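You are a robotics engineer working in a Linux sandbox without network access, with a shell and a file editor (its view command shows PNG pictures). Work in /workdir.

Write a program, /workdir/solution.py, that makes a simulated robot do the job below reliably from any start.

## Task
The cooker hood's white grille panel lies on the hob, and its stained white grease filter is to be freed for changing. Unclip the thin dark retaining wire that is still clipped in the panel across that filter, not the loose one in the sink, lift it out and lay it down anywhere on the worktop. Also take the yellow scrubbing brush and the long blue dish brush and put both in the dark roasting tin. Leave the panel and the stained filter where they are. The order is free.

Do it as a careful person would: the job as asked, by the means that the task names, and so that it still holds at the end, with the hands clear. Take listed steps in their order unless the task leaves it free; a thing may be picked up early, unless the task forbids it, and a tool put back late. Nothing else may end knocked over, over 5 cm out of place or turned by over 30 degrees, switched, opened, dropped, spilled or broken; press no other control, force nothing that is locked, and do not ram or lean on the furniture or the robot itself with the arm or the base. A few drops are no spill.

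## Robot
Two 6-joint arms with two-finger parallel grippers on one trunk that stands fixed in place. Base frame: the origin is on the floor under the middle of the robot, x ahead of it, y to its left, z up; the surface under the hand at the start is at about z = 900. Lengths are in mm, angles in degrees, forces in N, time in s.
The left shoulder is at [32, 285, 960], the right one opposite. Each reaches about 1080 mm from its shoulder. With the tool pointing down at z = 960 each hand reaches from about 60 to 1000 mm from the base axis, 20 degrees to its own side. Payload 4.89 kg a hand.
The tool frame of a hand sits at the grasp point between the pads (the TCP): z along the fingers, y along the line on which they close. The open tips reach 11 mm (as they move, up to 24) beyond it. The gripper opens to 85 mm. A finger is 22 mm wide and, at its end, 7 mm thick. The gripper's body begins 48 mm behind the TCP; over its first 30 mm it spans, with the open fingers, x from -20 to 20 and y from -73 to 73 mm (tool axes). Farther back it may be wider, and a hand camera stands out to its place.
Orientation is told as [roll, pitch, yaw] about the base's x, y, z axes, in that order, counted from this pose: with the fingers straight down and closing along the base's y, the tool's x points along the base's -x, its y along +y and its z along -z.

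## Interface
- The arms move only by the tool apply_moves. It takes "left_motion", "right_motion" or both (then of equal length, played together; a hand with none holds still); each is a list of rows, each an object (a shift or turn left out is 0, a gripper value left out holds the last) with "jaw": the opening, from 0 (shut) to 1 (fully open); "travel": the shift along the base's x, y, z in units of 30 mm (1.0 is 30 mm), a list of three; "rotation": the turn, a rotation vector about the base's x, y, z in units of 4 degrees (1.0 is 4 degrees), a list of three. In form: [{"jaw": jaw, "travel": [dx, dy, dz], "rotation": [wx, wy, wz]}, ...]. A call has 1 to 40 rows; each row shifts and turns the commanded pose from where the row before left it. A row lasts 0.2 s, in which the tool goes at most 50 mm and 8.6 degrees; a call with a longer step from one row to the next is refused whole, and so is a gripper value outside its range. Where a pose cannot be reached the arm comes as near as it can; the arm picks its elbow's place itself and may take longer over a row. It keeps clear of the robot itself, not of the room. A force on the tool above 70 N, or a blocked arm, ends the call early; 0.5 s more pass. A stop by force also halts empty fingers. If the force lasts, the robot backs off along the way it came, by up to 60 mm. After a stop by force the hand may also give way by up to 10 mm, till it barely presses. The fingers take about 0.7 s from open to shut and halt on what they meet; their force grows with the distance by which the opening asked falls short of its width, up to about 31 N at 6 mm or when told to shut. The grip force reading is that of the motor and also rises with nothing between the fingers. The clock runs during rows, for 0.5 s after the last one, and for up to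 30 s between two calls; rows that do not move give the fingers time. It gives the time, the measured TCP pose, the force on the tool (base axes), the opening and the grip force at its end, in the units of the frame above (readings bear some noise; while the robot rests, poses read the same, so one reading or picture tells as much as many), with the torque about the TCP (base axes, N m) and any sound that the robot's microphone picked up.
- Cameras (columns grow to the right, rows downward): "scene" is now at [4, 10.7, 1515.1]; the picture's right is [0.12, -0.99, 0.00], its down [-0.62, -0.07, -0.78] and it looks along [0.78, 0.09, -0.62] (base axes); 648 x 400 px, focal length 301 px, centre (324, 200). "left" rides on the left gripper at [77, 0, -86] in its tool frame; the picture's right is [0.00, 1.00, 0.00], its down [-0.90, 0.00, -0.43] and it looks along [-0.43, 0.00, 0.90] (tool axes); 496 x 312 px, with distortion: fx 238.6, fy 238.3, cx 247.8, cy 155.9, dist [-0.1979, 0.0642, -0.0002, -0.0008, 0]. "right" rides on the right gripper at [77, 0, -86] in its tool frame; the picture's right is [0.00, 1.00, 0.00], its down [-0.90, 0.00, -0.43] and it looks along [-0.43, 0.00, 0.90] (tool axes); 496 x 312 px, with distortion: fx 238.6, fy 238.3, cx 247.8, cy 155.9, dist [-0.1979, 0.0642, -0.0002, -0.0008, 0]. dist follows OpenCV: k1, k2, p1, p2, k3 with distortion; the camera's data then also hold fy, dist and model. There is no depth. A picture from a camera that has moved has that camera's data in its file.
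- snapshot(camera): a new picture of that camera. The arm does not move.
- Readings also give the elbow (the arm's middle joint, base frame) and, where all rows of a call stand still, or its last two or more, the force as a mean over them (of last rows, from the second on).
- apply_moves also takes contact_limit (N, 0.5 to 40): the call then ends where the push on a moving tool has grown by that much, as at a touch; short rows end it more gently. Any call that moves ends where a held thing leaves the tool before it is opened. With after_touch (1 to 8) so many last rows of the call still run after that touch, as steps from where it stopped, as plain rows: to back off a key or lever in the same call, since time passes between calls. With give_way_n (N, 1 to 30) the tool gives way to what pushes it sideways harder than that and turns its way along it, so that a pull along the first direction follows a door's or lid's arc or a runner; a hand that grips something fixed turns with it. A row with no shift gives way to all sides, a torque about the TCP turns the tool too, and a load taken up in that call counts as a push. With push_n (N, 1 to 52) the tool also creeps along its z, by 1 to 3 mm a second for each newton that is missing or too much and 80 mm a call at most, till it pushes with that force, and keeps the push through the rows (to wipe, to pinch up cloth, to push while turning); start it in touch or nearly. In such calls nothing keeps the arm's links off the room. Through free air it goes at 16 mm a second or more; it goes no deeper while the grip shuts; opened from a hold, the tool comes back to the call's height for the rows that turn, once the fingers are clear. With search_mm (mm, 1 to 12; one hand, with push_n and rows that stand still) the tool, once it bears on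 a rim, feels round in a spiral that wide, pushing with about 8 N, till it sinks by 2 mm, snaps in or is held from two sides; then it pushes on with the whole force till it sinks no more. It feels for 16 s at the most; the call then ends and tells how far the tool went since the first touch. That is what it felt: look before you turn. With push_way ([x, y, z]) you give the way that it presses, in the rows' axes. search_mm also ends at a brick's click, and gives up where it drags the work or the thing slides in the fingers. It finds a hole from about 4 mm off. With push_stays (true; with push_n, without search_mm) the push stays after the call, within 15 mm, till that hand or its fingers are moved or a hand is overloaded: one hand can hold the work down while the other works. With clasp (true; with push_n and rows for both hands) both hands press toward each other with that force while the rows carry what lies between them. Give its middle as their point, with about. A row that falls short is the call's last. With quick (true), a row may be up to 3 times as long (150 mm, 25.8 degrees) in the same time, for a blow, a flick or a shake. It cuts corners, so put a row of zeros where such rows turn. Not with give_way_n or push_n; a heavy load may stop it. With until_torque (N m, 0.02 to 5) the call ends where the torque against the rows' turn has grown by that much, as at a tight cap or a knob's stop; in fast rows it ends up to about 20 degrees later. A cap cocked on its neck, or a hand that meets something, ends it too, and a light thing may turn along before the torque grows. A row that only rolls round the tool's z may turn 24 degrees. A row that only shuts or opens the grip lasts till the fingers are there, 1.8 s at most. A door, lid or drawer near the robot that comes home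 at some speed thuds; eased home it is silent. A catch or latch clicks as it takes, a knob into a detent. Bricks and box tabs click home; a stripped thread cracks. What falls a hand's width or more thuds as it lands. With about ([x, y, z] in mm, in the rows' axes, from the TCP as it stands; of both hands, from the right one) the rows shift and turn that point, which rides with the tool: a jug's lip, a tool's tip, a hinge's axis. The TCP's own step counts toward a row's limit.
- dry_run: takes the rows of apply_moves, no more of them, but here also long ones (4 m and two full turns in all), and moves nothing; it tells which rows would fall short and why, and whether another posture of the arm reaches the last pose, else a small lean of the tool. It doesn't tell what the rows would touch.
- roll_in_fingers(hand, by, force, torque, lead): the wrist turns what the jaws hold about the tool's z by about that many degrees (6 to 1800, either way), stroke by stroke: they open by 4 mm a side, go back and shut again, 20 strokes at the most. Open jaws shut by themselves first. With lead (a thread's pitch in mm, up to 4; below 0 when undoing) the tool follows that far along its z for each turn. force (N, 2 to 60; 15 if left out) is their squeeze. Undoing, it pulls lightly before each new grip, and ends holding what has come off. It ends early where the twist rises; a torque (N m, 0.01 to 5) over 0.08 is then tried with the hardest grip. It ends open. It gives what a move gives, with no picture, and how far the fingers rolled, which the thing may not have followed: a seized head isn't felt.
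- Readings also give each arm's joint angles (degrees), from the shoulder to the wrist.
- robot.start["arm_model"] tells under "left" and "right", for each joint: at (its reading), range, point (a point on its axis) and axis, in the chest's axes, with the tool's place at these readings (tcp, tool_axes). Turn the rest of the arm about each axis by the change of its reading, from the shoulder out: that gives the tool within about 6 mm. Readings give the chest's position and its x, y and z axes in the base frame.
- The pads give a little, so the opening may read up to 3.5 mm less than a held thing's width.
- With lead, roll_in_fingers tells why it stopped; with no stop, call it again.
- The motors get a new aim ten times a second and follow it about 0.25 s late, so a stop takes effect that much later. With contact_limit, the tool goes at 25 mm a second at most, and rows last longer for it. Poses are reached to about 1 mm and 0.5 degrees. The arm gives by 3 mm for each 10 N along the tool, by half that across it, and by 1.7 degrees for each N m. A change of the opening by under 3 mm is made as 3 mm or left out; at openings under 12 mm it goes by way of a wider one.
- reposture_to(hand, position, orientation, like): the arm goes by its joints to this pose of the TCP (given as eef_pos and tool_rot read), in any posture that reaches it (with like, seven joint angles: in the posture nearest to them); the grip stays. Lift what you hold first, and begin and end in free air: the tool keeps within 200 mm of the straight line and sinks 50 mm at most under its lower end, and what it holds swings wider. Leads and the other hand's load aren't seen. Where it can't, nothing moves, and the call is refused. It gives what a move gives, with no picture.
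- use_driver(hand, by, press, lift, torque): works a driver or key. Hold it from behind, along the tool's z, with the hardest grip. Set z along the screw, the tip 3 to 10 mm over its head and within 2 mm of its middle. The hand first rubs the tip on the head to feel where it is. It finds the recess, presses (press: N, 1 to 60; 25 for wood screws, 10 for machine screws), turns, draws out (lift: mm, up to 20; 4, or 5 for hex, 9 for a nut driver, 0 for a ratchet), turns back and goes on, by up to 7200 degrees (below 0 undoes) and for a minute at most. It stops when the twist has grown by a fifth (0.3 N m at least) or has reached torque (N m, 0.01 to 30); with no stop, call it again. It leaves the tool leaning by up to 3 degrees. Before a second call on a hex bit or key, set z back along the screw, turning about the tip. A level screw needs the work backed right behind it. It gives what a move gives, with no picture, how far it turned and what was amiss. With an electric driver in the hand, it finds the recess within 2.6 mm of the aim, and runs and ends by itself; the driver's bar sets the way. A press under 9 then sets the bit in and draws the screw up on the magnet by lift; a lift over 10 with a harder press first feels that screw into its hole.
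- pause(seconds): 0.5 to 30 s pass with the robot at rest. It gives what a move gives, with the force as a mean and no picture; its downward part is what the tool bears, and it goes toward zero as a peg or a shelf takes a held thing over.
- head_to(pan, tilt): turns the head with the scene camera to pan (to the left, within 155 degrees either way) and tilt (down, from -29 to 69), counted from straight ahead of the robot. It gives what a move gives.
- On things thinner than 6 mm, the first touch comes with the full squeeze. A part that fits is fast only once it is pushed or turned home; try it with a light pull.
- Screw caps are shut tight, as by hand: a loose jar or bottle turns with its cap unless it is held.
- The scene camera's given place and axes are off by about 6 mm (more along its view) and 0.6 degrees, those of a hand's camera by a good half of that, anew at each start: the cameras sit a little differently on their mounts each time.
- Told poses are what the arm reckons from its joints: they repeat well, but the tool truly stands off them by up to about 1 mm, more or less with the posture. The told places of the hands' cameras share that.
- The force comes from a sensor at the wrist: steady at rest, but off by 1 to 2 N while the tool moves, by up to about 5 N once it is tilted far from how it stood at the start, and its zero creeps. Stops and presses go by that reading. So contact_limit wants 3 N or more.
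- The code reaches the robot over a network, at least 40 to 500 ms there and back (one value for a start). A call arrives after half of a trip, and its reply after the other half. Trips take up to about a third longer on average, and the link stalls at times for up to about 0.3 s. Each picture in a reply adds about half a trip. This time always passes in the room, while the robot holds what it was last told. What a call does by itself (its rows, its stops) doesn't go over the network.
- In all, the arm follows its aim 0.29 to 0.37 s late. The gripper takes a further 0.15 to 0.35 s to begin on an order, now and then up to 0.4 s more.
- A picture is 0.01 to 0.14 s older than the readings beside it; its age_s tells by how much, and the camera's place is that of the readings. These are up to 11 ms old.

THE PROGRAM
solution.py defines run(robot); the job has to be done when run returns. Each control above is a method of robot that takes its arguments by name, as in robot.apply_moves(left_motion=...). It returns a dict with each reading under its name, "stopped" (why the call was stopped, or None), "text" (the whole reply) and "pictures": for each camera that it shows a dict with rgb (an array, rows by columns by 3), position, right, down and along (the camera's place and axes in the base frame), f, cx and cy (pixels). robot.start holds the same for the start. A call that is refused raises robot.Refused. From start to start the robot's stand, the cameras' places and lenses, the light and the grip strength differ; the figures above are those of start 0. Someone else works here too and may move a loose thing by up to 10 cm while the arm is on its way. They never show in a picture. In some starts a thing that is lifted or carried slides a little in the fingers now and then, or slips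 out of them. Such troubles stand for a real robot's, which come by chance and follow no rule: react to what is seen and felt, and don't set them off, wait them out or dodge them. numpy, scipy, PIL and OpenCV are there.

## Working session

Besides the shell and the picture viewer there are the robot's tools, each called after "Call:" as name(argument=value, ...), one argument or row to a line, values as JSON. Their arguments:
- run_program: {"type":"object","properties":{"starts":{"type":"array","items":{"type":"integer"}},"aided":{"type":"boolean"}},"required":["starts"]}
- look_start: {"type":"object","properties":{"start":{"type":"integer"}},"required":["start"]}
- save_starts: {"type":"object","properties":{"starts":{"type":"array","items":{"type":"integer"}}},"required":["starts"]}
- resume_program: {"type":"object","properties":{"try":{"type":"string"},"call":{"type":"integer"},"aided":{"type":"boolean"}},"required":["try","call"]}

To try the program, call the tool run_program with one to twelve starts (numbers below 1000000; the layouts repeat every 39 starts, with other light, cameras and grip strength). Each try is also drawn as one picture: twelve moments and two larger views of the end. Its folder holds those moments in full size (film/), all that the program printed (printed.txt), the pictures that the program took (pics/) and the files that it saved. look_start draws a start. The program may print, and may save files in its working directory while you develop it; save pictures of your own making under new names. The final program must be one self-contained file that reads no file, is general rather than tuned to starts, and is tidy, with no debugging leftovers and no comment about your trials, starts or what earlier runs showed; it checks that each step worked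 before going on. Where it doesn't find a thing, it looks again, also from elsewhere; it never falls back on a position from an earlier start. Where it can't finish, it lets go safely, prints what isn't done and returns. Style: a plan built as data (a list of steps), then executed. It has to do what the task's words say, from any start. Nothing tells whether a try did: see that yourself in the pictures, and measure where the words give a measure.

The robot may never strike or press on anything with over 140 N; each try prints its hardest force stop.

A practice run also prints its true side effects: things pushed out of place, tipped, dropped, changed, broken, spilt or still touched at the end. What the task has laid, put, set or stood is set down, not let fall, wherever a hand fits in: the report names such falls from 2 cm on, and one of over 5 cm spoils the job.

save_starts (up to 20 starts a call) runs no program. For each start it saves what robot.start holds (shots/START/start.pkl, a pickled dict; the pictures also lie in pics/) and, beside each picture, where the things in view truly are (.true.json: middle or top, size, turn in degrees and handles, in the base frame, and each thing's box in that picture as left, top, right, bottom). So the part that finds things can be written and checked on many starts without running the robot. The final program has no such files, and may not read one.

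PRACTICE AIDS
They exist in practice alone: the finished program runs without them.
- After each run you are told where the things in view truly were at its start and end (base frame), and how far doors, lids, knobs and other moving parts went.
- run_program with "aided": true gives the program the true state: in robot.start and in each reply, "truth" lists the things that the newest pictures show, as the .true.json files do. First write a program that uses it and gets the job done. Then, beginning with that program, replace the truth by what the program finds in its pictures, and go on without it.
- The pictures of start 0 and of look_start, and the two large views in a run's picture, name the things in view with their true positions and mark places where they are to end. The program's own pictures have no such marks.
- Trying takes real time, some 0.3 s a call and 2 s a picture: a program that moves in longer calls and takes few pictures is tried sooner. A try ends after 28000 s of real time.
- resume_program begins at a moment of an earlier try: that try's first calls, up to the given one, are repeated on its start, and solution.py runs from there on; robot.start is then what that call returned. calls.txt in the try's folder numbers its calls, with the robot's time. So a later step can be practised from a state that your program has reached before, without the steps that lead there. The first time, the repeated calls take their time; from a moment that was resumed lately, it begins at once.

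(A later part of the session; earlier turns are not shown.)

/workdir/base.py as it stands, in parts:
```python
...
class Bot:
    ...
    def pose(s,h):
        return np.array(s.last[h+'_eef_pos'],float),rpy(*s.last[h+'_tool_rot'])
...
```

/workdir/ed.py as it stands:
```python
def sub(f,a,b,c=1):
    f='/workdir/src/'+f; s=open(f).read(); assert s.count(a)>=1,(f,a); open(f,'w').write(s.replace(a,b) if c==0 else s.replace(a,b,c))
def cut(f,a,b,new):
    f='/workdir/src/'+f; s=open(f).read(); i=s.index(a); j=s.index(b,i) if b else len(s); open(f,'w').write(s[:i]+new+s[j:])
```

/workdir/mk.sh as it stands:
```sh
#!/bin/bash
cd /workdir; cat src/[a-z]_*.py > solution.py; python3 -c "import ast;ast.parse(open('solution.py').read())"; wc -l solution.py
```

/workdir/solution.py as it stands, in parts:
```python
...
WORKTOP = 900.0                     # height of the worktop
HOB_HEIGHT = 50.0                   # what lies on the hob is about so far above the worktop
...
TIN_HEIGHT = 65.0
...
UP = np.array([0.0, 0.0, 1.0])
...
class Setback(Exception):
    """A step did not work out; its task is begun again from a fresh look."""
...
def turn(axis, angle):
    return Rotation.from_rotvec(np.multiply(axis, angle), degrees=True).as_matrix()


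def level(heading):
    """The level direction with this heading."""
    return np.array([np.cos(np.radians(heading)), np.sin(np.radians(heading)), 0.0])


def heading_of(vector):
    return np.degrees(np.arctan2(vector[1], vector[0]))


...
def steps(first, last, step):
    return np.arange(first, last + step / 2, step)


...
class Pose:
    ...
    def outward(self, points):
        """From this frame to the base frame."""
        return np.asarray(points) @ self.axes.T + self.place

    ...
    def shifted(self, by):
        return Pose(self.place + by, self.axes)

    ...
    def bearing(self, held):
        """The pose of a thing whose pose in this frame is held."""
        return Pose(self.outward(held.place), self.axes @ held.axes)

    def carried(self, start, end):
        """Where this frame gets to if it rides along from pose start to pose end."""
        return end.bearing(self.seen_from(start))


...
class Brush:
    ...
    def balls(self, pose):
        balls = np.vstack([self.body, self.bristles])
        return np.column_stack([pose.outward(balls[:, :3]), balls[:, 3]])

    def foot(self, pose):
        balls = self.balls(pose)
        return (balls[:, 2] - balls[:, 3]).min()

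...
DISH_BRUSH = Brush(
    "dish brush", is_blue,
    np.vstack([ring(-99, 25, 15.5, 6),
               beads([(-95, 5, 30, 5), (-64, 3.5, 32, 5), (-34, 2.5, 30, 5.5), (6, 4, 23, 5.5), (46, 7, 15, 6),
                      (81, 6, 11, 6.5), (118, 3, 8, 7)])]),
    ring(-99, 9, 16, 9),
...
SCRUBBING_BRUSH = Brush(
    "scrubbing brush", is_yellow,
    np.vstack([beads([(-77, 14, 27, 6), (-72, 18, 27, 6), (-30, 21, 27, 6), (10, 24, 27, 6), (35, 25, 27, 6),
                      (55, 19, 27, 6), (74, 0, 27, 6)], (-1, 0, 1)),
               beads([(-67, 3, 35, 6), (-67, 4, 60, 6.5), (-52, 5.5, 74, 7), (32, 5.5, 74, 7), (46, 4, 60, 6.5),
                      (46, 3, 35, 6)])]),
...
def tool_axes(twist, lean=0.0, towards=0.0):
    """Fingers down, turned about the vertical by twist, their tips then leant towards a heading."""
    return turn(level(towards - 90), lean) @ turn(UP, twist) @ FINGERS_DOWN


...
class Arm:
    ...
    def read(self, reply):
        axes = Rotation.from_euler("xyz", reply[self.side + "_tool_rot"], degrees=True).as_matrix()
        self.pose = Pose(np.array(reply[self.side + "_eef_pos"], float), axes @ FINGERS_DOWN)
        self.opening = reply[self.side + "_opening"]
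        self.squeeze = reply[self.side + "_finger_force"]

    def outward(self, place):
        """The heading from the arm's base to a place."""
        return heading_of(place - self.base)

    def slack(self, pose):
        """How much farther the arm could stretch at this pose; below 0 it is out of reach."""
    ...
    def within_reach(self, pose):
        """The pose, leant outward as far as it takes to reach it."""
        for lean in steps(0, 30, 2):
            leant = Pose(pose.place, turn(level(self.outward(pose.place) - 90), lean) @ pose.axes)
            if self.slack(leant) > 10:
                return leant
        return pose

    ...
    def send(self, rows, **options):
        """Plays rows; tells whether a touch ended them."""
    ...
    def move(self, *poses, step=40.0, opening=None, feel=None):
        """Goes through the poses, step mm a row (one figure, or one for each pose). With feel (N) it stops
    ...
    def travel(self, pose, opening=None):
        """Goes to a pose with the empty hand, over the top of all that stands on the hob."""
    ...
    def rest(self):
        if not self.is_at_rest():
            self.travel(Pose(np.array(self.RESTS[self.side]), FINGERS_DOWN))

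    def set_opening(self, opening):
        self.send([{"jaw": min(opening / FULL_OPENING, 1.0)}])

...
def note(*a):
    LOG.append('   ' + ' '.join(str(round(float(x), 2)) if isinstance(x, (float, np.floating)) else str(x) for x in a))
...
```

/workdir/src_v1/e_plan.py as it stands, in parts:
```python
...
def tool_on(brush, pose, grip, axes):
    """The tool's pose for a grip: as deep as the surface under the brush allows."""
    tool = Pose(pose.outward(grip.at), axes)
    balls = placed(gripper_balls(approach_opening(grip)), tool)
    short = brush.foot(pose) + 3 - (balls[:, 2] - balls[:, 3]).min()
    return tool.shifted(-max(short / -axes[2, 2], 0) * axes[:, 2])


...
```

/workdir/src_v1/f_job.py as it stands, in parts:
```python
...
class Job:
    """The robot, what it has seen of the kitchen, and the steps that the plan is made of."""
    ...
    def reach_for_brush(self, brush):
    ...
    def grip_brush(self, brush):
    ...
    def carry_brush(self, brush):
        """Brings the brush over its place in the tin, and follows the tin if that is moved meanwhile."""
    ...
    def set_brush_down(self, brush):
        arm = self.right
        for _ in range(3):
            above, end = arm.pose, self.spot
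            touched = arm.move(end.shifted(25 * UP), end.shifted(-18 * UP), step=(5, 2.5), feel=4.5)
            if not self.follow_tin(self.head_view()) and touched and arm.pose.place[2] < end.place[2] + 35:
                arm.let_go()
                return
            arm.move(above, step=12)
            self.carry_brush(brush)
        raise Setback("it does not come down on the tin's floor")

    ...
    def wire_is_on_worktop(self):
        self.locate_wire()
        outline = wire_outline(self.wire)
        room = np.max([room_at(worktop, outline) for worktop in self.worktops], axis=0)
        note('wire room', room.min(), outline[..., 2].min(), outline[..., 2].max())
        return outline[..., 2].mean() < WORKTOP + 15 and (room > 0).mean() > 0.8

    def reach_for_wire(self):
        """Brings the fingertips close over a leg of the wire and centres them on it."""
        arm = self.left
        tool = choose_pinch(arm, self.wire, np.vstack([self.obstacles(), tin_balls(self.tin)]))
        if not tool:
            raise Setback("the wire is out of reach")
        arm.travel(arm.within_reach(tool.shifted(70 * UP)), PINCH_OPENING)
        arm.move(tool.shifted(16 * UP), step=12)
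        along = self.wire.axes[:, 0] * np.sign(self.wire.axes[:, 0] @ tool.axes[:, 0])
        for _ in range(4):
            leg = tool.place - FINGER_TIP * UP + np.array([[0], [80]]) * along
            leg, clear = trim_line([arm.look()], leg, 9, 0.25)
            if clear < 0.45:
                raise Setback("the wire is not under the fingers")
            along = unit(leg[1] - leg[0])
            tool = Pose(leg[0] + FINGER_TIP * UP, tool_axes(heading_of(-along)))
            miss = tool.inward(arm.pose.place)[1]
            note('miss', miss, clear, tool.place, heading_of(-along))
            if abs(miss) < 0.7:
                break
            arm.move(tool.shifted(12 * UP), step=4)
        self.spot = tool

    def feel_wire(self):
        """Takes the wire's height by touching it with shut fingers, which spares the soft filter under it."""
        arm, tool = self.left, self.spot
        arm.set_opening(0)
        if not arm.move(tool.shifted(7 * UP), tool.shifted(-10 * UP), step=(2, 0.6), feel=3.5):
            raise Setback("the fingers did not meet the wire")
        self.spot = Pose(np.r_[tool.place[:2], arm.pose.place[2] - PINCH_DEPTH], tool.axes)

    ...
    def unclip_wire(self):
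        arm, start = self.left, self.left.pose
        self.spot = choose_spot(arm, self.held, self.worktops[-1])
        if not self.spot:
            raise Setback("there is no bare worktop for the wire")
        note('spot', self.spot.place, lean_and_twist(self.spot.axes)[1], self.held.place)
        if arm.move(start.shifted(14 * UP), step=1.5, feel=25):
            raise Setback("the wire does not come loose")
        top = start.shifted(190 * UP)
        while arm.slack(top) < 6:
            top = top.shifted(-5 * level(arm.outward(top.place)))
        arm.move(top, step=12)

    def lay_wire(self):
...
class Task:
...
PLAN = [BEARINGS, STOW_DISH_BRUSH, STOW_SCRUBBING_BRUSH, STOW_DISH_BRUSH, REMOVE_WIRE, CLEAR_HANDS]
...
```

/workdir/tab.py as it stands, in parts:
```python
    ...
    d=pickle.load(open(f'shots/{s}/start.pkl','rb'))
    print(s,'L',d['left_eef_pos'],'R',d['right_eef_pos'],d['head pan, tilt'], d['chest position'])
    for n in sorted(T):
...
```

```bash
cd /workdir; python3 - <<'E'
from ed import *
sub('e_plan.py','''    short = brush.foot(pose) + 3 - (balls[:, 2] - balls[:, 3]).min()
''','''    foot = brush.foot(pose)
    surface = next((height for height in (WORKTOP, WORKTOP + HOB_HEIGHT) if abs(foot - height) < 12), foot)
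    short = surface + 3 - (balls[:, 2] - balls[:, 3]).min()
''')
sub('f_job.py','arm.move(tool.shifted(16 * UP), step=12)','arm.move(tool.shifted(18 * UP), step=12)')
sub('f_job.py','arm.move(tool.shifted(12 * UP), step=4)','arm.move(tool.shifted(15 * UP), step=4)')
sub('f_job.py','tool.shifted(7 * UP), tool.shifted(-10 * UP)','tool.shifted(9 * UP), tool.shifted(-10 * UP)')
sub('f_job.py','''        top = start.shifted(190 * UP)
        while arm.slack(top) < 6:
            top = top.shifted(-5 * level(arm.outward(top.place)))
        arm.move(top, step=12)
''','''        tops = [start.shifted(190 * UP - back * level(arm.outward(start.place))) for back in steps(0, 150, 5)]
        arm.move(next((top for top in tops if arm.slack(top) > 6), tops[-1]), step=12)
''')
sub('f_job.py','outline[..., 2].mean() < WORKTOP + 15 and','outline[..., 2].mean() < WORKTOP + 15 and np.ptp(outline[..., 2]) < 30 and')
sub('f_job.py','end.shifted(-18 * UP)','end.shifted(-22 * UP)')
E
cat > mk_test.py <<'E'
import sys,pickle,subprocess
# usage: mk_test.py start:scenario ...
m={}
for a in sys.argv[1:]:
    s,n=a.split(':'); m[round(pickle.load(open(f'shots/{s}/start.pkl','rb'))['left_eef_pos'][0],1)]=n
subprocess.run('./mk.sh')
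open('solution.py','a').write(f'\nSCEN={m}\n'+open('scen.py').read())
E
cat > scen.py <<'E'
_run2=run
def run(robot):
    name=min(SCEN.items(),key=lambda kv:abs(kv[0]-robot.start['left_eef_pos'][0]))[1]; print('SCENARIO',name)
    fired=[]
    def hook(step,fn,brush=None):
        def new(job,*a):
            if not fired and (brush is None or a[0] is brush):
                fired.append(1); note('SCENARIO',name); return fn(job,*a)
            return step(job,*a)
        new.__name__=step.__name__
        for i,t in enumerate(PLAN): PLAN[i]=Task(t.goal,t.is_done,tuple(new if s is step else s for s in t.steps),t.things)
    def drop(arm):
        arm.holding=False; arm.set_opening(70); arm.send([{'jaw':.8}]*5); arm.move(arm.within_reach(arm.pose.shifted(60*UP))); raise Setback('test drop')
    def put(shift,yaw=0,roll=0,up=90):
        def fn(job,brush):
            arm=job.right; p=arm.pose; lengthwise=p.bearing(job.held).axes[:,0]
            R=turn(UP,yaw)@turn(lengthwise,roll)
            a=arm.within_reach(p.shifted(up*UP)); arm.move(a,step=15)
            arm.move(Pose(np.r_[p.place[:2]+shift[:2],a.place[2]],R@p.axes),step=20)
            arm.move(Pose(p.place+shift,R@p.axes),step=5,feel=5)
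            drop(arm)
        return fn
    def stale(shift,yaw=0):
        def fn(job,brush):
            P=job.brushes[brush]; V=list(job.views[brush])
            Job.reach_for_brush(job,brush); Job.grip_brush(job,brush)
            with suppress(Setback): put(shift,yaw,up=70)(job,brush)
            job.brushes[brush]=P; job.views[brush]=V; note('STALE')
            Job.reach_for_brush(job,brush)
        return fn
    def wire_drop(way):
        def fn(job):
            arm=job.left; p=arm.pose
            arm.move(p.shifted(14*UP),step=1.5)
            for d,yaw in way: arm.move(Pose(p.place+d,turn(UP,yaw)@p.axes),step=14)
            drop(arm)
        return fn
    def tin_move(shift,yaw):
        def fn(job,brush):
            arm=job.left; t=job.tin; s=np.sign(t.axes[1,0])
            g=Pose(t.outward([s*163,0,TIN_HEIGHT-4]),tool_axes(heading_of(s*t.axes[:,0])-90))
            arm.travel(g.shifted(70*UP),50); arm.move(g,step=8,feel=8); arm.set_opening(0)
            e=Pose(t.place+shift,turn(UP,yaw)@t.axes)
            arm.move(arm.pose.carried(t,e),step=6); arm.set_opening(45); arm.move(arm.pose.shifted(90*UP)); arm.rest()
            Job.set_brush_down(job,brush) if False else None
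        return fn
    D,S=DISH_BRUSH,SCRUBBING_BRUSH; A=np.array
    if name=='dish_side': hook(Job.carry_brush,put(A([-90,190,0]),-40,55),D)
    if name=='dish_side2': hook(Job.carry_brush,put(A([-130,-70,20]),-70,-50,110),D)
    if name=='dish_edge': hook(Job.carry_brush,put(A([-240,120,70]),0,0),D)
    if name=='dish_rim': hook(Job.carry_brush,put(A([-320,210,30]),0,0),D)
    if name=='dish_worktop': hook(Job.carry_brush,put(A([-380,60,0]),-30,0),D)
    if name=='scrub_side': hook(Job.carry_brush,put(A([-20,60,10]),20,55,60),S)
    if name=='scrub_side2': hook(Job.carry_brush,put(A([0,0,10]),-30,-55,60),S)
    if name=='scrub_edge': hook(Job.carry_brush,put(A([-170,60,45]),30,0,45),S)
    if name=='scrub_rim': hook(Job.carry_brush,put(A([-270,180,45]),60,0,45),S)
    if name=='scrub_stale': hook(Job.reach_for_brush,stale(A([-40,70,-6]),20),S)
    if name=='scrub_stale2': hook(Job.reach_for_brush,stale(A([0,-18,-6])),S)
    if name=='dish_stale': hook(Job.reach_for_brush,stale(A([60,-10,-30]),-10),D)
    if name=='wire_low': hook(Job.unclip_wire,wire_drop([(A([0,0,40]),0)]))
    if name=='wire_top': hook(Job.unclip_wire,wire_drop([(A([0,0,185]),0)]))
    if name=='wire_way': hook(Job.unclip_wire,wire_drop([(A([0,0,185]),0),(A([-130,130,210]),30)]))
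    if name=='wire_far': hook(Job.unclip_wire,wire_drop([(A([0,0,185]),0),(A([-200,280,210]),70)]))
    if name.startswith('tin'):
        mv=tin_move(*{'tin1':(A([0,90,0]),0),'tin2':(A([-25,-80,0]),8),'tin3':(A([10,70,0]),-10)}[name])
        def fn(job,brush):
            hv=job.head_view; n=[]
            def hv2():
                v=hv()
                if not n: n.append(1); mv(job,brush)
                return v
            job.head_view=hv2; Job.carry_brush(job,brush)
        hook(Job.carry_brush,fn,S if name=='tin3' else D)
    _run2(robot)
E
python3 mk_test.py 19:dish_side 20:dish_edge 21:scrub_side 22:scrub_edge 23:wire_low 24:wire_top 25:tin1 26:scrub_stale
```

```text
1267 solution.py
```

Call:
run_program(
  starts=[19,20,21,22,23,24,25,26],
  aided=true,
)

```text
start 19: the program ran to its end; ended at 272 s after 126 calls; force stops 0; side effects: none; picture: runs/019_start19/film.png
truly, at the start (base frame, mm): hood grille panel middle [932.0, 0.0, 998.0], turned -90.0 degrees; scrubbing brush middle [887.0, -120.0, 991.0], turned 0.0 degrees; roasting tin middle [555.0, 200.0, 932.0], turned -90.0 degrees; dish brush middle [967.0, -167.0, 990.0], turned -92.0 degrees; front left knob middle [765.0, -262.0, 920.0], turned to 0.0 degrees (shut 0.0, open 170.0); oven mode dial middle [397.0, 142.0, 806.0], turned to 0.0 degrees (shut 0.0, open 270.0); oven temperature dial middle [397.0, -198.0, 806.0], turned to 0.0 degrees (shut 0.0, open 260.0)
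truly, at the end (base frame, mm): hood grille panel middle [932.0, 1.0, 998.0], turned -90.0 degrees; scrubbing brush middle [497.0, 197.0, 946.0], turned 90.0 degrees; roasting tin middle [555.0, 200.0, 932.0], turned -90.0 degrees; dish brush middle [597.0, 193.0, 924.0], turned -92.0 degrees
truly, parts that move: front left knob turns from 0 (shut) to 170 (open) degrees: 0 at the start, 0 to 0 on the way, 0 at the end; oven mode dial turns from 0 (shut) to 270 (open) degrees: 0 at the start, 0 to 0 on the way, 0 at the end; oven temperature dial turns from 0 (shut) to 260 (open) degrees: 0 at the start, 0 to 0 on the way, 0 at the end; left slide bolt slides from 0 (shut) to 12 (open) mm: 0 at the start, 0 to 0 on the way, -0 at the end; spray trigger turns from 0 (shut) to 20 (open) degrees: -0 at the start, -0 to -0 on the way, -0 at the end; back left knob turns from 0 (shut) to 170 (open) degrees: 0 at the start, 0 to 0 on the way, 0 at the end; front right knob turns from 0 (shut) to 170 (open) degrees: 0 at the start, 0 to 0 on the way, 0 at the end; back right knob turns from 0 (shut) to 170 (open) degrees: 0 at the start, 0 to 0 on the way, 0 at the end
SCENARIO dish_side
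put the dish brush in the tin: the right arm could not get there
Done. cpu 21

start 20: the program ran to its end; ended at 270 s after 130 calls; force stops 0; side effects: none; picture: runs/019_start20/film.png
truly, at the start (base frame, mm): hood grille panel middle [882.0, 0.0, 998.0], turned -90.0 degrees; scrubbing brush middle [837.0, -120.0, 991.0], turned 0.0 degrees; roasting tin middle [505.0, 200.0, 932.0], turned -90.0 degrees; dish brush middle [917.0, -167.0, 990.0], turned -92.0 degrees; oven temperature dial middle [347.0, -198.0, 806.0], turned to 0.0 degrees (shut 0.0, open 260.0)
truly, at the end (base frame, mm): hood grille panel middle [882.0, 1.0, 998.0], turned -90.0 degrees; scrubbing brush middle [458.0, 199.0, 946.0], turned 90.0 degrees; roasting tin middle [505.0, 200.0, 932.0], turned -90.0 degrees; dish brush middle [556.0, 193.0, 924.0], turned -91.0 degrees
truly, parts that move: oven temperature dial turns from 0 (shut) to 260 (open) degrees: 0 at the start, 0 to 0 on the way, 0 at the end; oven mode dial turns from 0 (shut) to 270 (open) degrees: 0 at the start, 0 to 0 on the way, 0 at the end; spray trigger turns from 0 (shut) to 20 (open) degrees: -0 at the start, -0 to -0 on the way, -0 at the end; left slide bolt slides from 0 (shut) to 12 (open) mm: 0 at the start, 0 to 0 on the way, 0 at the end; back left knob turns from 0 (shut) to 170 (open) degrees: 0 at the start, 0 to 0 on the way, 0 at the end; back right knob turns from 0 (shut) to 170 (open) degrees: 0 at the start, 0 to 0 on the way, 0 at the end; front right knob turns from 0 (shut) to 170 (open) degrees: 0 at the start, 0 to 0 on the way, 0 at the end; front left knob turns from 0 (shut) to 170 (open) degrees: 0 at the start, 0 to 0 on the way, 0 at the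 end
SCENARIO dish_edge
put the dish brush in the tin: test drop
Done. cpu 20

start 21: the program ran to its end; ended at 266 s after 129 calls; force stops 0; side effects: none; picture: runs/019_start21/film.png
truly, at the start (base frame, mm): hood grille panel middle [932.0, 0.0, 998.0], turned -90.0 degrees; scrubbing brush middle [887.0, -120.0, 991.0], turned 0.0 degrees; roasting tin middle [555.0, 200.0, 932.0], turned -90.0 degrees; dish brush middle [967.0, -167.0, 990.0], turned -92.0 degrees
truly, at the end (base frame, mm): hood grille panel middle [932.0, 0.0, 998.0], turned -90.0 degrees; scrubbing brush middle [508.0, 198.0, 946.0], turned 90.0 degrees; roasting tin middle [555.0, 200.0, 932.0], turned -90.0 degrees; dish brush middle [611.0, 195.0, 924.0], turned -92.0 degrees
truly, parts that move: oven mode dial turns from 0 (shut) to 270 (open) degrees: 0 at the start, 0 to 0 on the way, 0 at the end; front left knob turns from 0 (shut) to 170 (open) degrees: 0 at the start, 0 to 0 on the way, 0 at the end; left slide bolt slides from 0 (shut) to 12 (open) mm: 0 at the start, 0 to 0 on the way, 0 at the end; spray trigger turns from 0 (shut) to 20 (open) degrees: -0 at the start, -0 to -0 on the way, -0 at the end; back left knob turns from 0 (shut) to 170 (open) degrees: 0 at the start, 0 to 0 on the way, 0 at the end; front right knob turns from 0 (shut) to 170 (open) degrees: 0 at the start, 0 to 0 on the way, 0 at the end; top drawer unit drawer slides from 0 (shut) to 475 (open) mm: 0 at the start, 0 to 0 on the way, 0 at the end; oven temperature dial turns from 0 (shut) to 260 (open) degrees: 0 at the start, 0 to 0 on the way, 0 at the end
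SCENARIO scrub_side
put the scrubbing brush in the tin: test drop
Done. cpu 21

start 22: the program ran to its end; ended at 307 s after 129 calls; force stops 0; side effects: none; picture: runs/019_start22/film.png
truly, at the start (base frame, mm): hood grille panel middle [882.0, 0.0, 998.0], turned -90.0 degrees; scrubbing brush middle [837.0, -120.0, 991.0], turned 0.0 degrees; roasting tin middle [505.0, 200.0, 932.0], turned -90.0 degrees; dish brush middle [917.0, -167.0, 990.0], turned -92.0 degrees; front left knob middle [715.0, -262.0, 920.0], turned to 0.0 degrees (shut 0.0, open 170.0); oven mode dial middle [347.0, 142.0, 806.0], turned to 0.0 degrees (shut 0.0, open 270.0); retaining wire middle [861.0, 147.0, 954.0], turned -90.0 degrees
truly, at the end (base frame, mm): hood grille panel middle [882.0, 1.0, 998.0], turned -90.0 degrees; scrubbing brush middle [460.0, 198.0, 930.0], turned 88.0 degrees; roasting tin middle [505.0, 200.0, 932.0], turned -90.0 degrees; dish brush middle [558.0, 194.0, 924.0], turned -90.0 degrees
truly, parts that move: front left knob turns from 0 (shut) to 170 (open) degrees: 0 at the start, 0 to 0 on the way, 0 at the end; oven mode dial turns from 0 (shut) to 270 (open) degrees: 0 at the start, 0 to 0 on the way, 0 at the end; spray trigger turns from 0 (shut) to 20 (open) degrees: -0 at the start, -0 to -0 on the way, -0 at the end; left slide bolt slides from 0 (shut) to 12 (open) mm: 0 at the start, 0 to 0 on the way, -0 at the end; back left knob turns from 0 (shut) to 170 (open) degrees: 0 at the start, 0 to 0 on the way, 0 at the end; back right knob turns from 0 (shut) to 170 (open) degrees: 0 at the start, 0 to 0 on the way, 0 at the end; front right knob turns from 0 (shut) to 170 (open) degrees: 0 at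 the start, 0 to 0 on the way, 0 at the end; top drawer unit drawer slides from 0 (shut) to 475 (open) mm: 0 at the start, 0 to 0 on the way, 0 at the end
SCENARIO scrub_edge
put the scrubbing brush in the tin: test drop
Done. cpu 21

start 23: the program ran to its end; ended at 313 s after 129 calls; force stops 0; side effects: none; picture: runs/019_start23/film.png
truly, at the start (base frame, mm): hood grille panel middle [932.0, 0.0, 998.0], turned -90.0 degrees; scrubbing brush middle [887.0, -120.0, 991.0], turned 0.0 degrees; roasting tin middle [555.0, 200.0, 932.0], turned -90.0 degrees; dish brush middle [967.0, -167.0, 990.0], turned -92.0 degrees; oven mode dial middle [397.0, 142.0, 806.0], turned to 0.0 degrees (shut 0.0, open 270.0)
truly, at the end (base frame, mm): hood grille panel middle [932.0, 0.0, 998.0], turned -90.0 degrees; scrubbing brush middle [502.0, 199.0, 946.0], turned 90.0 degrees; roasting tin middle [555.0, 200.0, 932.0], turned -90.0 degrees; dish brush middle [605.0, 196.0, 924.0], turned -92.0 degrees
truly, parts that move: oven mode dial turns from 0 (shut) to 270 (open) degrees: 0 at the start, 0 to 0 on the way, 0 at the end; front left knob turns from 0 (shut) to 170 (open) degrees: 0 at the start, 0 to 0 on the way, 0 at the end; left slide bolt slides from 0 (shut) to 12 (open) mm: 0 at the start, 0 to 0 on the way, 0 at the end; spray trigger turns from 0 (shut) to 20 (open) degrees: -0 at the start, -0 to -0 on the way, -0 at the end; back left knob turns from 0 (shut) to 170 (open) degrees: 0 at the start, 0 to 0 on the way, 0 at the end; back right knob turns from 0 (shut) to 170 (open) degrees: 0 at the start, 0 to 0 on the way, 0 at the end; front right knob turns from 0 (shut) to 170 (open) degrees: 0 at the start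, 0 to 0 on the way, 0 at the end; top drawer unit drawer slides from 0 (shut) to 475 (open) mm: 0 at the start, 0 to 0 on the way, 0 at the end
SCENARIO wire_low
unclip the wire and lay it on the worktop: test drop
Done. cpu 21

start 24: the program ran to its end; ended at 321 s after 148 calls; force stops 0; side effects: none; picture: runs/019_start24/film.png
truly, at the start (base frame, mm): hood grille panel middle [882.0, 0.0, 998.0], turned -90.0 degrees; scrubbing brush middle [837.0, -120.0, 991.0], turned 0.0 degrees; roasting tin middle [505.0, 200.0, 932.0], turned -90.0 degrees; dish brush middle [917.0, -167.0, 990.0], turned -92.0 degrees; front left knob middle [715.0, -262.0, 920.0], turned to 0.0 degrees (shut 0.0, open 170.0); front right knob middle [793.0, -262.0, 920.0], turned to 0.0 degrees (shut 0.0, open 170.0); oven temperature dial middle [347.0, -198.0, 806.0], turned to 0.0 degrees (shut 0.0, open 260.0); oven mode dial middle [347.0, 142.0, 806.0], turned to 0.0 degrees (shut 0.0, open 270.0)
truly, at the end (base frame, mm): hood grille panel middle [882.0, 0.0, 998.0], turned -90.0 degrees; scrubbing brush middle [457.0, 195.0, 946.0], turned -90.0 degrees; roasting tin middle [505.0, 200.0, 932.0], turned -90.0 degrees; dish brush middle [559.0, 191.0, 924.0], turned -90.0 degrees
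truly, parts that move: front left knob turns from 0 (shut) to 170 (open) degrees: 0 at the start, 0 to 0 on the way, 0 at the end; front right knob turns from 0 (shut) to 170 (open) degrees: 0 at the start, 0 to 0 on the way, 0 at the end; oven temperature dial turns from 0 (shut) to 260 (open) degrees: 0 at the start, 0 to 0 on the way, 0 at the end; oven mode dial turns from 0 (shut) to 270 (open) degrees: 0 at the start, 0 to 0 on the way, 0 at the end; left slide bolt slides from 0 (shut) to 12 (open) mm: 0 at the start, 0 to 0 on the way, 0 at the end; spray trigger turns from 0 (shut) to 20 (open) degrees: -0 at the start, -0 to -0 on the way, -0 at the end; back left knob turns from 0 (shut) to 170 (open) degrees: 0 at the start, 0 to 0 on the way, 0 at the end; back right knob turns from 0 (shut) to 170 (open) degrees: 0 at the start, 0 to 0 on the way, 0 at the end
SCENARIO wire_top
put the scrubbing brush in the tin: it slipped out of the fingers
unclip the wire and lay it on the worktop: test drop
Done. cpu 24

start 25: the program ran to its end; ended at 260 s after 118 calls; force stops 0; side effects: roasting tin was pushed out of place; picture: runs/019_start25/film.png
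truly, at the start (base frame, mm): hood grille panel middle [932.0, 0.0, 998.0], turned -90.0 degrees; scrubbing brush middle [887.0, -120.0, 991.0], turned 0.0 degrees; roasting tin middle [555.0, 200.0, 932.0], turned -90.0 degrees; dish brush middle [967.0, -167.0, 990.0], turned -92.0 degrees
truly, at the end (base frame, mm): hood grille panel middle [932.0, 0.0, 998.0], turned -90.0 degrees; scrubbing brush middle [500.0, 283.0, 946.0], turned 90.0 degrees; roasting tin middle [555.0, 287.0, 932.0], turned -90.0 degrees; dish brush middle [604.0, 279.0, 924.0], turned -94.0 degrees
truly, parts that move: oven mode dial turns from 0 (shut) to 270 (open) degrees: 0 at the start, 0 to 0 on the way, 0 at the end; front left knob turns from 0 (shut) to 170 (open) degrees: 0 at the start, 0 to 0 on the way, 0 at the end; left slide bolt slides from 0 (shut) to 12 (open) mm: 0 at the start, 0 to 0 on the way, 0 at the end; spray trigger turns from 0 (shut) to 20 (open) degrees: -0 at the start, -0 to -0 on the way, -0 at the end; back left knob turns from 0 (shut) to 170 (open) degrees: 0 at the start, 0 to 0 on the way, 0 at the end; front right knob turns from 0 (shut) to 170 (open) degrees: 0 at the start, 0 to 0 on the way, 0 at the end; top drawer unit drawer slides from 0 (shut) to 475 (open) mm: 0 at the start, 0 to 0 on the way, 0 at the end; second drawer unit drawer slides from 0 (shut) to 475 (open) mm: 0 at the start, 0 to 0 on the way, 0 at the end
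SCENARIO tin1
put the dish brush in the tin: the right hand cannot get a look at it
put the dish brush in the tin: the right hand cannot get a look at it
put the dish brush in the tin: the right hand cannot get a look at it
put the dish brush in the tin: the right hand cannot get a look at it
put the dish brush in the tin: the right hand cannot get a look at it
put the dish brush in the tin: the right hand cannot get a look at it
put the scrubbing brush in the tin: the right hand cannot get a look at it
put the scrubbing brush in the tin: the right hand cannot get a look at it
put the scrubbing brush in the tin: the right hand cannot get a look at it
put the scrubbing brush in the tin: the right hand cannot get a look at it
put the scrubbing brush in the tin: the right hand cannot get a look at it
put the scrubbing brush in the tin: the right hand cannot get a look at it
put the dish brush in the tin: the right hand cannot get a look at it
put the dish brush in the tin: the right hand cannot get a look at it
put the dish brush in the tin: the right hand cannot get a look at it
put the dish brush in the tin: the right hand cannot get a look at it
put the dish brush in the tin: the right hand cannot get a look at it
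put the dish brush in the tin: the right hand cannot get a look at it
put the dish brush in the tin: the right hand cannot get a look at it
Not done: put the dish brush in the tin; put the scrubbing brush in the tin cpu 25

start 26: the program ran to its end; ended at 664 s after 319 calls; force stops 0; side effects: dish brush was dropped, not set down; dish brush was let fall 8 cm into its place; picture: runs/019_start26/film.png
truly, at the start (base frame, mm): hood grille panel middle [882.0, 0.0, 998.0], turned -90.0 degrees; scrubbing brush middle [837.0, -120.0, 991.0], turned 0.0 degrees; roasting tin middle [505.0, 200.0, 932.0], turned -90.0 degrees; dish brush middle [917.0, -167.0, 990.0], turned -92.0 degrees; oven mode dial middle [347.0, 142.0, 806.0], turned to 0.0 degrees (shut 0.0, open 270.0); front left knob middle [715.0, -262.0, 920.0], turned to 0.0 degrees (shut 0.0, open 170.0)
truly, at the end (base frame, mm): hood grille panel middle [882.0, 0.0, 998.0], turned -90.0 degrees; scrubbing brush middle [460.0, 202.0, 946.0], turned 87.0 degrees; roasting tin middle [505.0, 200.0, 932.0], turned -90.0 degrees; dish brush middle [932.0, -118.0, 961.0], turned -84.0 degrees
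truly, parts that move: oven mode dial turns from 0 (shut) to 270 (open) degrees: 0 at the start, 0 to 0 on the way, 0 at the end; front left knob turns from 0 (shut) to 170 (open) degrees: 0 at the start, 0 to 0 on the way, 0 at the end; left slide bolt slides from 0 (shut) to 12 (open) mm: 0 at the start, 0 to 0 on the way, 0 at the end; spray trigger turns from 0 (shut) to 20 (open) degrees: -0 at the start, -0 to -0 on the way, -0 at the end; back left knob turns from 0 (shut) to 170 (open) degrees: 0 at the start, 0 to 0 on the way, 0 at the end; back right knob turns from 0 (shut) to 170 (open) degrees: 0 at the start, 0 to 0 on the way, 0 at the end; front right knob turns from 0 (shut) to 170 (open) degrees: 0 at the start, 0 to 0 on the way, 0 at the end; right slide bolt slides from 0 (shut) to 12 (open) mm: 0 at the start, 0 to 0 on the way, 0 at the end
SCENARIO scrub_stale
put the dish brush in the tin: it slipped out of the fingers
put the dish brush in the tin: the fingers met something above the dish brush
put the dish brush in the tin: the fingers met something above the dish brush
put the dish brush in the tin: the fingers met something above the dish brush
put the dish brush in the tin: the fingers met something above the dish brush
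put the dish brush in the tin: it slipped out of the fingers
put the scrubbing brush in the tin: the scrubbing brush is no longer where it was
put the dish brush in the tin: the fingers met something above the dish brush
put the dish brush in the tin: the fingers met something above the dish brush
put the dish brush in the tin: the fingers met something above the dish brush
put the dish brush in the tin: the fingers met something above the dish brush
put the dish brush in the tin: the fingers met something above the dish brush
put the dish brush in the tin: the fingers met something above the dish brush
Not done: put the dish brush in the tin cpu 46
```

```bash
cd /workdir && ls && ./mk.sh && wc -l src/*.py solution.py && cat src/a_geo.py
```

```text
aid1.py
base.py
cam.py
crop.py
dev.py
ed.py
feat.py
hull.py
hull2.py
lg.sh
mk.sh
mk_test.py
mont.py
pics
runs
scen.py
shape.py
sheet.py
shots
sm.sh
solution.py
src
src_v1
start0
t_br.py
t_cal.py
t_cal2.py
t_col.py
t_f.py
t_pl.py
t_sp.py
t_tin.py
t_tin2.py
t_w.py
t_wt.py
t_y.py
t_z.py
tab.py
tab.txt
v
1267 solution.py
   245 src/a_geo.py
   153 src/b_brush.py
    94 src/c_wire.py
   213 src/d_arm.py
   195 src/e_plan.py
   332 src/f_job.py
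    35 src/z_debug.py
  1267 solution.py
  2534 total
"""Frees the cooker hood's grease filter: both brushes go into the roasting tin, and the
retaining wire is unclipped and laid on the worktop.

Lengths are in mm, angles in degrees, forces in N; places are in the robot's base frame.
"""
from contextlib import suppress
from dataclasses import dataclass
from typing import Callable

import cv2
import numpy as np
from scipy.ndimage import gaussian_filter, map_coordinates, maximum_filter1d
from scipy.optimize import least_squares
from scipy.spatial.distance import cdist
from scipy.spatial.transform import Rotation

WORKTOP = 900.0                     # height of the worktop
HOB_HEIGHT = 50.0                   # what lies on the hob is about so far above the worktop
TIN_RIM = np.array([345.0, 262.0])  # outer length and width of the tin's rim
TIN_FLOOR = np.array([290.0, 200.0])
TIN_HEIGHT = 65.0
WIRE_LENGTH = 378.0                 # the wire is a U: two legs so long ...
WIRE_SPAN = 180.0                   # ... and so far apart

UP = np.array([0.0, 0.0, 1.0])
FINGERS_DOWN = np.diag([-1.0, 1.0, -1.0])
CAMERA_IN_TOOL = np.array([77.0, 0.0, -86.0])
FULL_OPENING = 85.0
FINGER_TIP = 24.0                   # nearly shut fingers reach so far beyond the tool's frame
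PINCH_OPENING = 15.0
PINCH_DEPTH = 4.2                   # the wire is pinched so far below where shut fingers touch it


class Setback(Exception):
    """A step did not work out; its task is begun again from a fresh look."""


# ---------------------------------------------------------------- geometry

def unit(vector):
    return vector / np.linalg.norm(vector, axis=-1, keepdims=True)


def turn(axis, angle):
    return Rotation.from_rotvec(np.multiply(axis, angle), degrees=True).as_matrix()


def level(heading):
    """The level direction with this heading."""
    return np.array([np.cos(np.radians(heading)), np.sin(np.radians(heading)), 0.0])


def heading_of(vector):
    return np.degrees(np.arctan2(vector[1], vector[0]))


def angle_between(a, b):
    return np.degrees(np.arccos(np.clip(a @ b, -1, 1)))


def steps(first, last, step):
    return np.arange(first, last + step / 2, step)


@dataclass
class Pose:
    place: np.ndarray
    axes: np.ndarray

    def outward(self, points):
        """From this frame to the base frame."""
        return np.asarray(points) @ self.axes.T + self.place

    def inward(self, points):
        """From the base frame to this frame."""
        return (np.asarray(points) - self.place) @ self.axes

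    def shifted(self, by):
        return Pose(self.place + by, self.axes)

    def seen_from(self, frame):
        """This pose in another frame."""
        return Pose(frame.inward(self.place), frame.axes.T @ self.axes)

    def bearing(self, held):
        """The pose of a thing whose pose in this frame is held."""
        return Pose(self.outward(held.place), self.axes @ held.axes)

    def carried(self, start, end):
        """Where this frame gets to if it rides along from pose start to pose end."""
        return end.bearing(self.seen_from(start))


# ---------------------------------------------------------------- pictures

class View:
    """One picture with the camera that took it."""

    def __init__(self, picture, opening=None):
        self.camera = Pose(np.array(picture["position"], float),
                           np.column_stack([picture[k] for k in ("right", "down", "along")]))
        self.focal = np.array([picture["f"], picture.get("fy", picture["f"])], float)
        self.centre = np.array([picture["cx"], picture["cy"]], float)
        self.distortion = np.array(picture.get("dist", np.zeros(5)), float)
        rgb = np.asarray(picture["rgb"], np.float32)
        self.light = np.log(rgb.mean(axis=2) + 8)
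        self.fine = blur(self.light, 0.6)
        self.colour = np.log(blur(rgb, 0.7) + 8)
        coolness = np.percentile(np.diff(self.colour), 80, axis=(0, 1)) - 0.03
        self.colour += np.array([coolness[0], 0, -coolness[1]], np.float32)
        rows, columns = np.indices(self.light.shape)
        self.covered = np.zeros(self.light.shape, bool)
        if opening is not None:
            aside = np.abs(columns - self.centre[0])
            self.covered = (rows > 168) & (aside > 0.85 * opening - 10) | (rows > 280)

    def pixels(self, points):
        """Pixel places of points, and which of them the picture shows."""
        local = self.camera.inward(points)
        flat = np.clip(local[..., :2] / np.maximum(local[..., 2:], 1.0), -3, 3)
        square = (flat ** 2).sum(axis=-1, keepdims=True)
        k1, k2, _, _, k3 = self.distortion
        at = flat * (1 + square * (k1 + square * (k2 + square * k3))) * self.focal + self.centre
        inside = np.clip(at, 0, np.array(self.light.shape[::-1]) - 1)
        shown = (local[..., 2] > 1) & (inside == at).all(axis=-1)
        return inside, shown & ~self.covered[inside[..., 1].astype(int), inside[..., 0].astype(int)]

    def sample(self, image, points):
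        """Values of an image at the places of points, and which of them are shown."""
        at, shown = self.pixels(points)
        return map_coordinates(image, [at[..., 1], at[..., 0]], order=1), shown

    def rays(self, pixels):
        matrix = np.array([[self.focal[0], 0, self.centre[0]], [0, self.focal[1], self.centre[1]], [0, 0, 1]])
        flat = cv2.undistortPoints(np.reshape(pixels, (-1, 1, 2)).astype(float), matrix, self.distortion)[:, 0]
        return unit(np.column_stack([flat, np.ones(len(flat))]) @ self.camera.axes.T)

    def on_level(self, pixels, height):
        rays = self.rays(pixels)
        return self.camera.place + rays * (height - self.camera.place[2]) / np.minimum(rays[:, 2:], -1e-3)


def level_grid(xs, ys, height):
    x, y = np.meshgrid(xs, ys, indexing="ij")
    return np.dstack([x, y, np.full(x.shape, height)])


def blur(image, sigma):
    return cv2.GaussianBlur(np.asarray(image, np.float32), (0, 0), sigma)


def peak(score):
    return np.unravel_index(np.argmax(score), score.shape)


def is_yellow(view):
    """The yellowish patches of a view that are in good part deep yellow."""
    red, green, blue = np.moveaxis(view.colour, 2, 0)
    pale = (2 * green - red - blue > 0.33) & (red > green - 0.02) & (red < green + 0.5) & (red > np.log(55))
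    count, parts = cv2.connectedComponents(pale.astype(np.uint8))
    deep = np.bincount(parts[pale & (green - blue > 0.65) & (red > green + 0.07)], minlength=count)
    return (deep > 0.15 * np.bincount(parts.ravel()))[parts]


def is_blue(view):
    red, green, blue = np.moveaxis(view.colour, 2, 0)
    return (blue - green > 0.17) & (green - red < 1.1 * (blue - green)) & (blue > np.log(50))


# ---------------------------------------------------------------- the filter, the tin and free worktop

def find_filter(view):
    """The middle of the stained filter: the largest bright, warm-coloured patch at hob height."""
    grid = level_grid(steps(400, 1150, 5), steps(-700, 700, 5), WORKTOP + HOB_HEIGHT)
    warmth, shown = view.sample(view.colour[..., 0] - view.colour[..., 2], grid)
    light, _ = view.sample(view.light, grid)
    stain = np.clip(warmth - np.median(warmth[shown]), 0, 0.25) * (light > np.median(light[shown]) + 0.1) * shown
    score = cv2.blur(stain, (100, 70), borderType=cv2.BORDER_CONSTANT)
    if score.max() < 0.06:
        return None
    return grid[score > 0.9 * score.max()].mean(axis=0)


def tin_outline():
    """Places along the rim's outer edge in the tin's frame, each with the heading of its normal."""
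    x, y = TIN_RIM / 2
    quarter = [(x, 25, 0), (x, 75, 0), (x - 11, y - 11, 45), (x - 11, y - 11, 45),
               (120, y, 90), (72, y, 90), (24, y, 90)]
    return [(np.array([a * px, b * py]), a * b * normal)
            for px, py, normal in quarter for a in (1, -1) for b in (1, -1)]


def straight_edges(light, heading):
    """How clearly each place of a picture lies on a straight edge that faces this heading (0 to 1)."""
    across, along, _ = np.moveaxis(level_grid(steps(-12, 12, 1), steps(-12, 12, 1), 0) @ turn(UP, heading), 2, 0)
    kernel = across * np.exp(-across ** 2 / 2.5 - along ** 2 / 40)
    return np.tanh(np.abs(cv2.filter2D(light, -1, kernel / kernel.clip(0).sum())) / 0.25)


def find_tin(view, near=None, reach=140.0):
    """The tin's pose (origin in the middle of its foot, x along its length): a rounded rectangle of
    edges at rim height round a dark, plain inside."""
    cell, pad = 3.0, 76
    low, high = ((380, -550), (950, 650)) if near is None else (near[:2] - reach, near[:2] + reach)
    grid = level_grid(*[steps(a - pad * cell, b + pad * cell, cell) for a, b in zip(low, high)], WORKTOP + TIN_HEIGHT)
    light, shown = view.sample(view.light, grid)
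    brushes = cv2.dilate((is_yellow(view) | is_blue(view)).astype(np.float32), np.ones((7, 7)))
    shown &= view.sample(brushes, grid)[0] < 0.5
    shown = cv2.erode(shown.astype(np.uint8), np.ones((5, 5))) > 0
    edges = {heading: blur(straight_edges(light, heading), 0.8) * shown for heading in range(0, 180, 3)}
    busy = blur(np.max(list(edges.values()), axis=0), 8)
    dark = np.clip(np.median(light[shown]) - blur(light, 3), -0.3, 0.3) * shown
    inside = 0.45 * dark - 0.4 * busy
    filling = level_grid(steps(-100, 100, 50), steps(-80, 80, 53), 0)[..., :2].reshape(-1, 2)
    unmoved = 0 if near is None else 0.05 * (np.linalg.norm((grid - near)[pad:-pad, pad:-pad, :2], axis=2) < 12)
    best = (-np.inf,)
    for heading in edges:
        def mean_at(layers):
            corners = [np.round(turn(UP, heading)[:2, :2] @ point / cell).astype(int) + pad for point, _ in layers]
            return sum(layer[i:i - 2 * pad, j:j - 2 * pad] for (i, j), (_, layer) in zip(corners, layers)) / len(layers)
        score = mean_at([(point, edges[(heading + normal) % 180]) for point, normal in tin_outline()]) \
            + mean_at([(point, inside) for point in filling]) + unmoved
        if score.max() > best[0]:
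            i, j = peak(score)
            best = (score.max(), grid[pad + i, pad + j] * [1, 1, 0] + WORKTOP * UP, turn(UP, heading))
    note('tin score', best[0], best[1])
    return Pose(*best[1:]) if best[0] > 0.45 else None


def bare_worktop(view, tin):
    """A grid on the worktop, and for each of its points how far it lies inside the plain surface round the tin."""
    cell = 4.0
    grid = level_grid(steps(250, 1000, cell), steps(-600, 1050, cell), WORKTOP)
    light, shown = view.sample(view.light, grid)
    tint, _ = view.sample(view.colour @ np.array([-1, 2, -1], np.float32), grid)
    change = np.hypot(*np.gradient(blur(cv2.medianBlur(light, 3), 2))) + np.hypot(*np.gradient(blur(tint, 2.5)))
    plain = (shown & (change < 0.03)).astype(np.uint8)
    plain = cv2.morphologyEx(plain, cv2.MORPH_CLOSE, np.ones((2, 2)))
    plain = cv2.morphologyEx(plain, cv2.MORPH_OPEN, cv2.getStructuringElement(cv2.MORPH_ELLIPSE, (19, 19)))
    count, parts = cv2.connectedComponents(plain)
    beyond = np.abs(tin.inward(grid)[..., :2]) - TIN_RIM / 2
    beside = (beyond[..., 0] > 50) & (beyond[..., 0] < 130) & (beyond[..., 1] < -50)
    votes = np.bincount(parts[beside], minlength=count)
    bare = (votes > 0.12 * beside.sum())[parts] & (parts > 0)
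    return grid, cell * cv2.distanceTransform(np.pad(bare.astype(np.uint8), 1), cv2.DIST_L2, 5)[1:-1, 1:-1]
```

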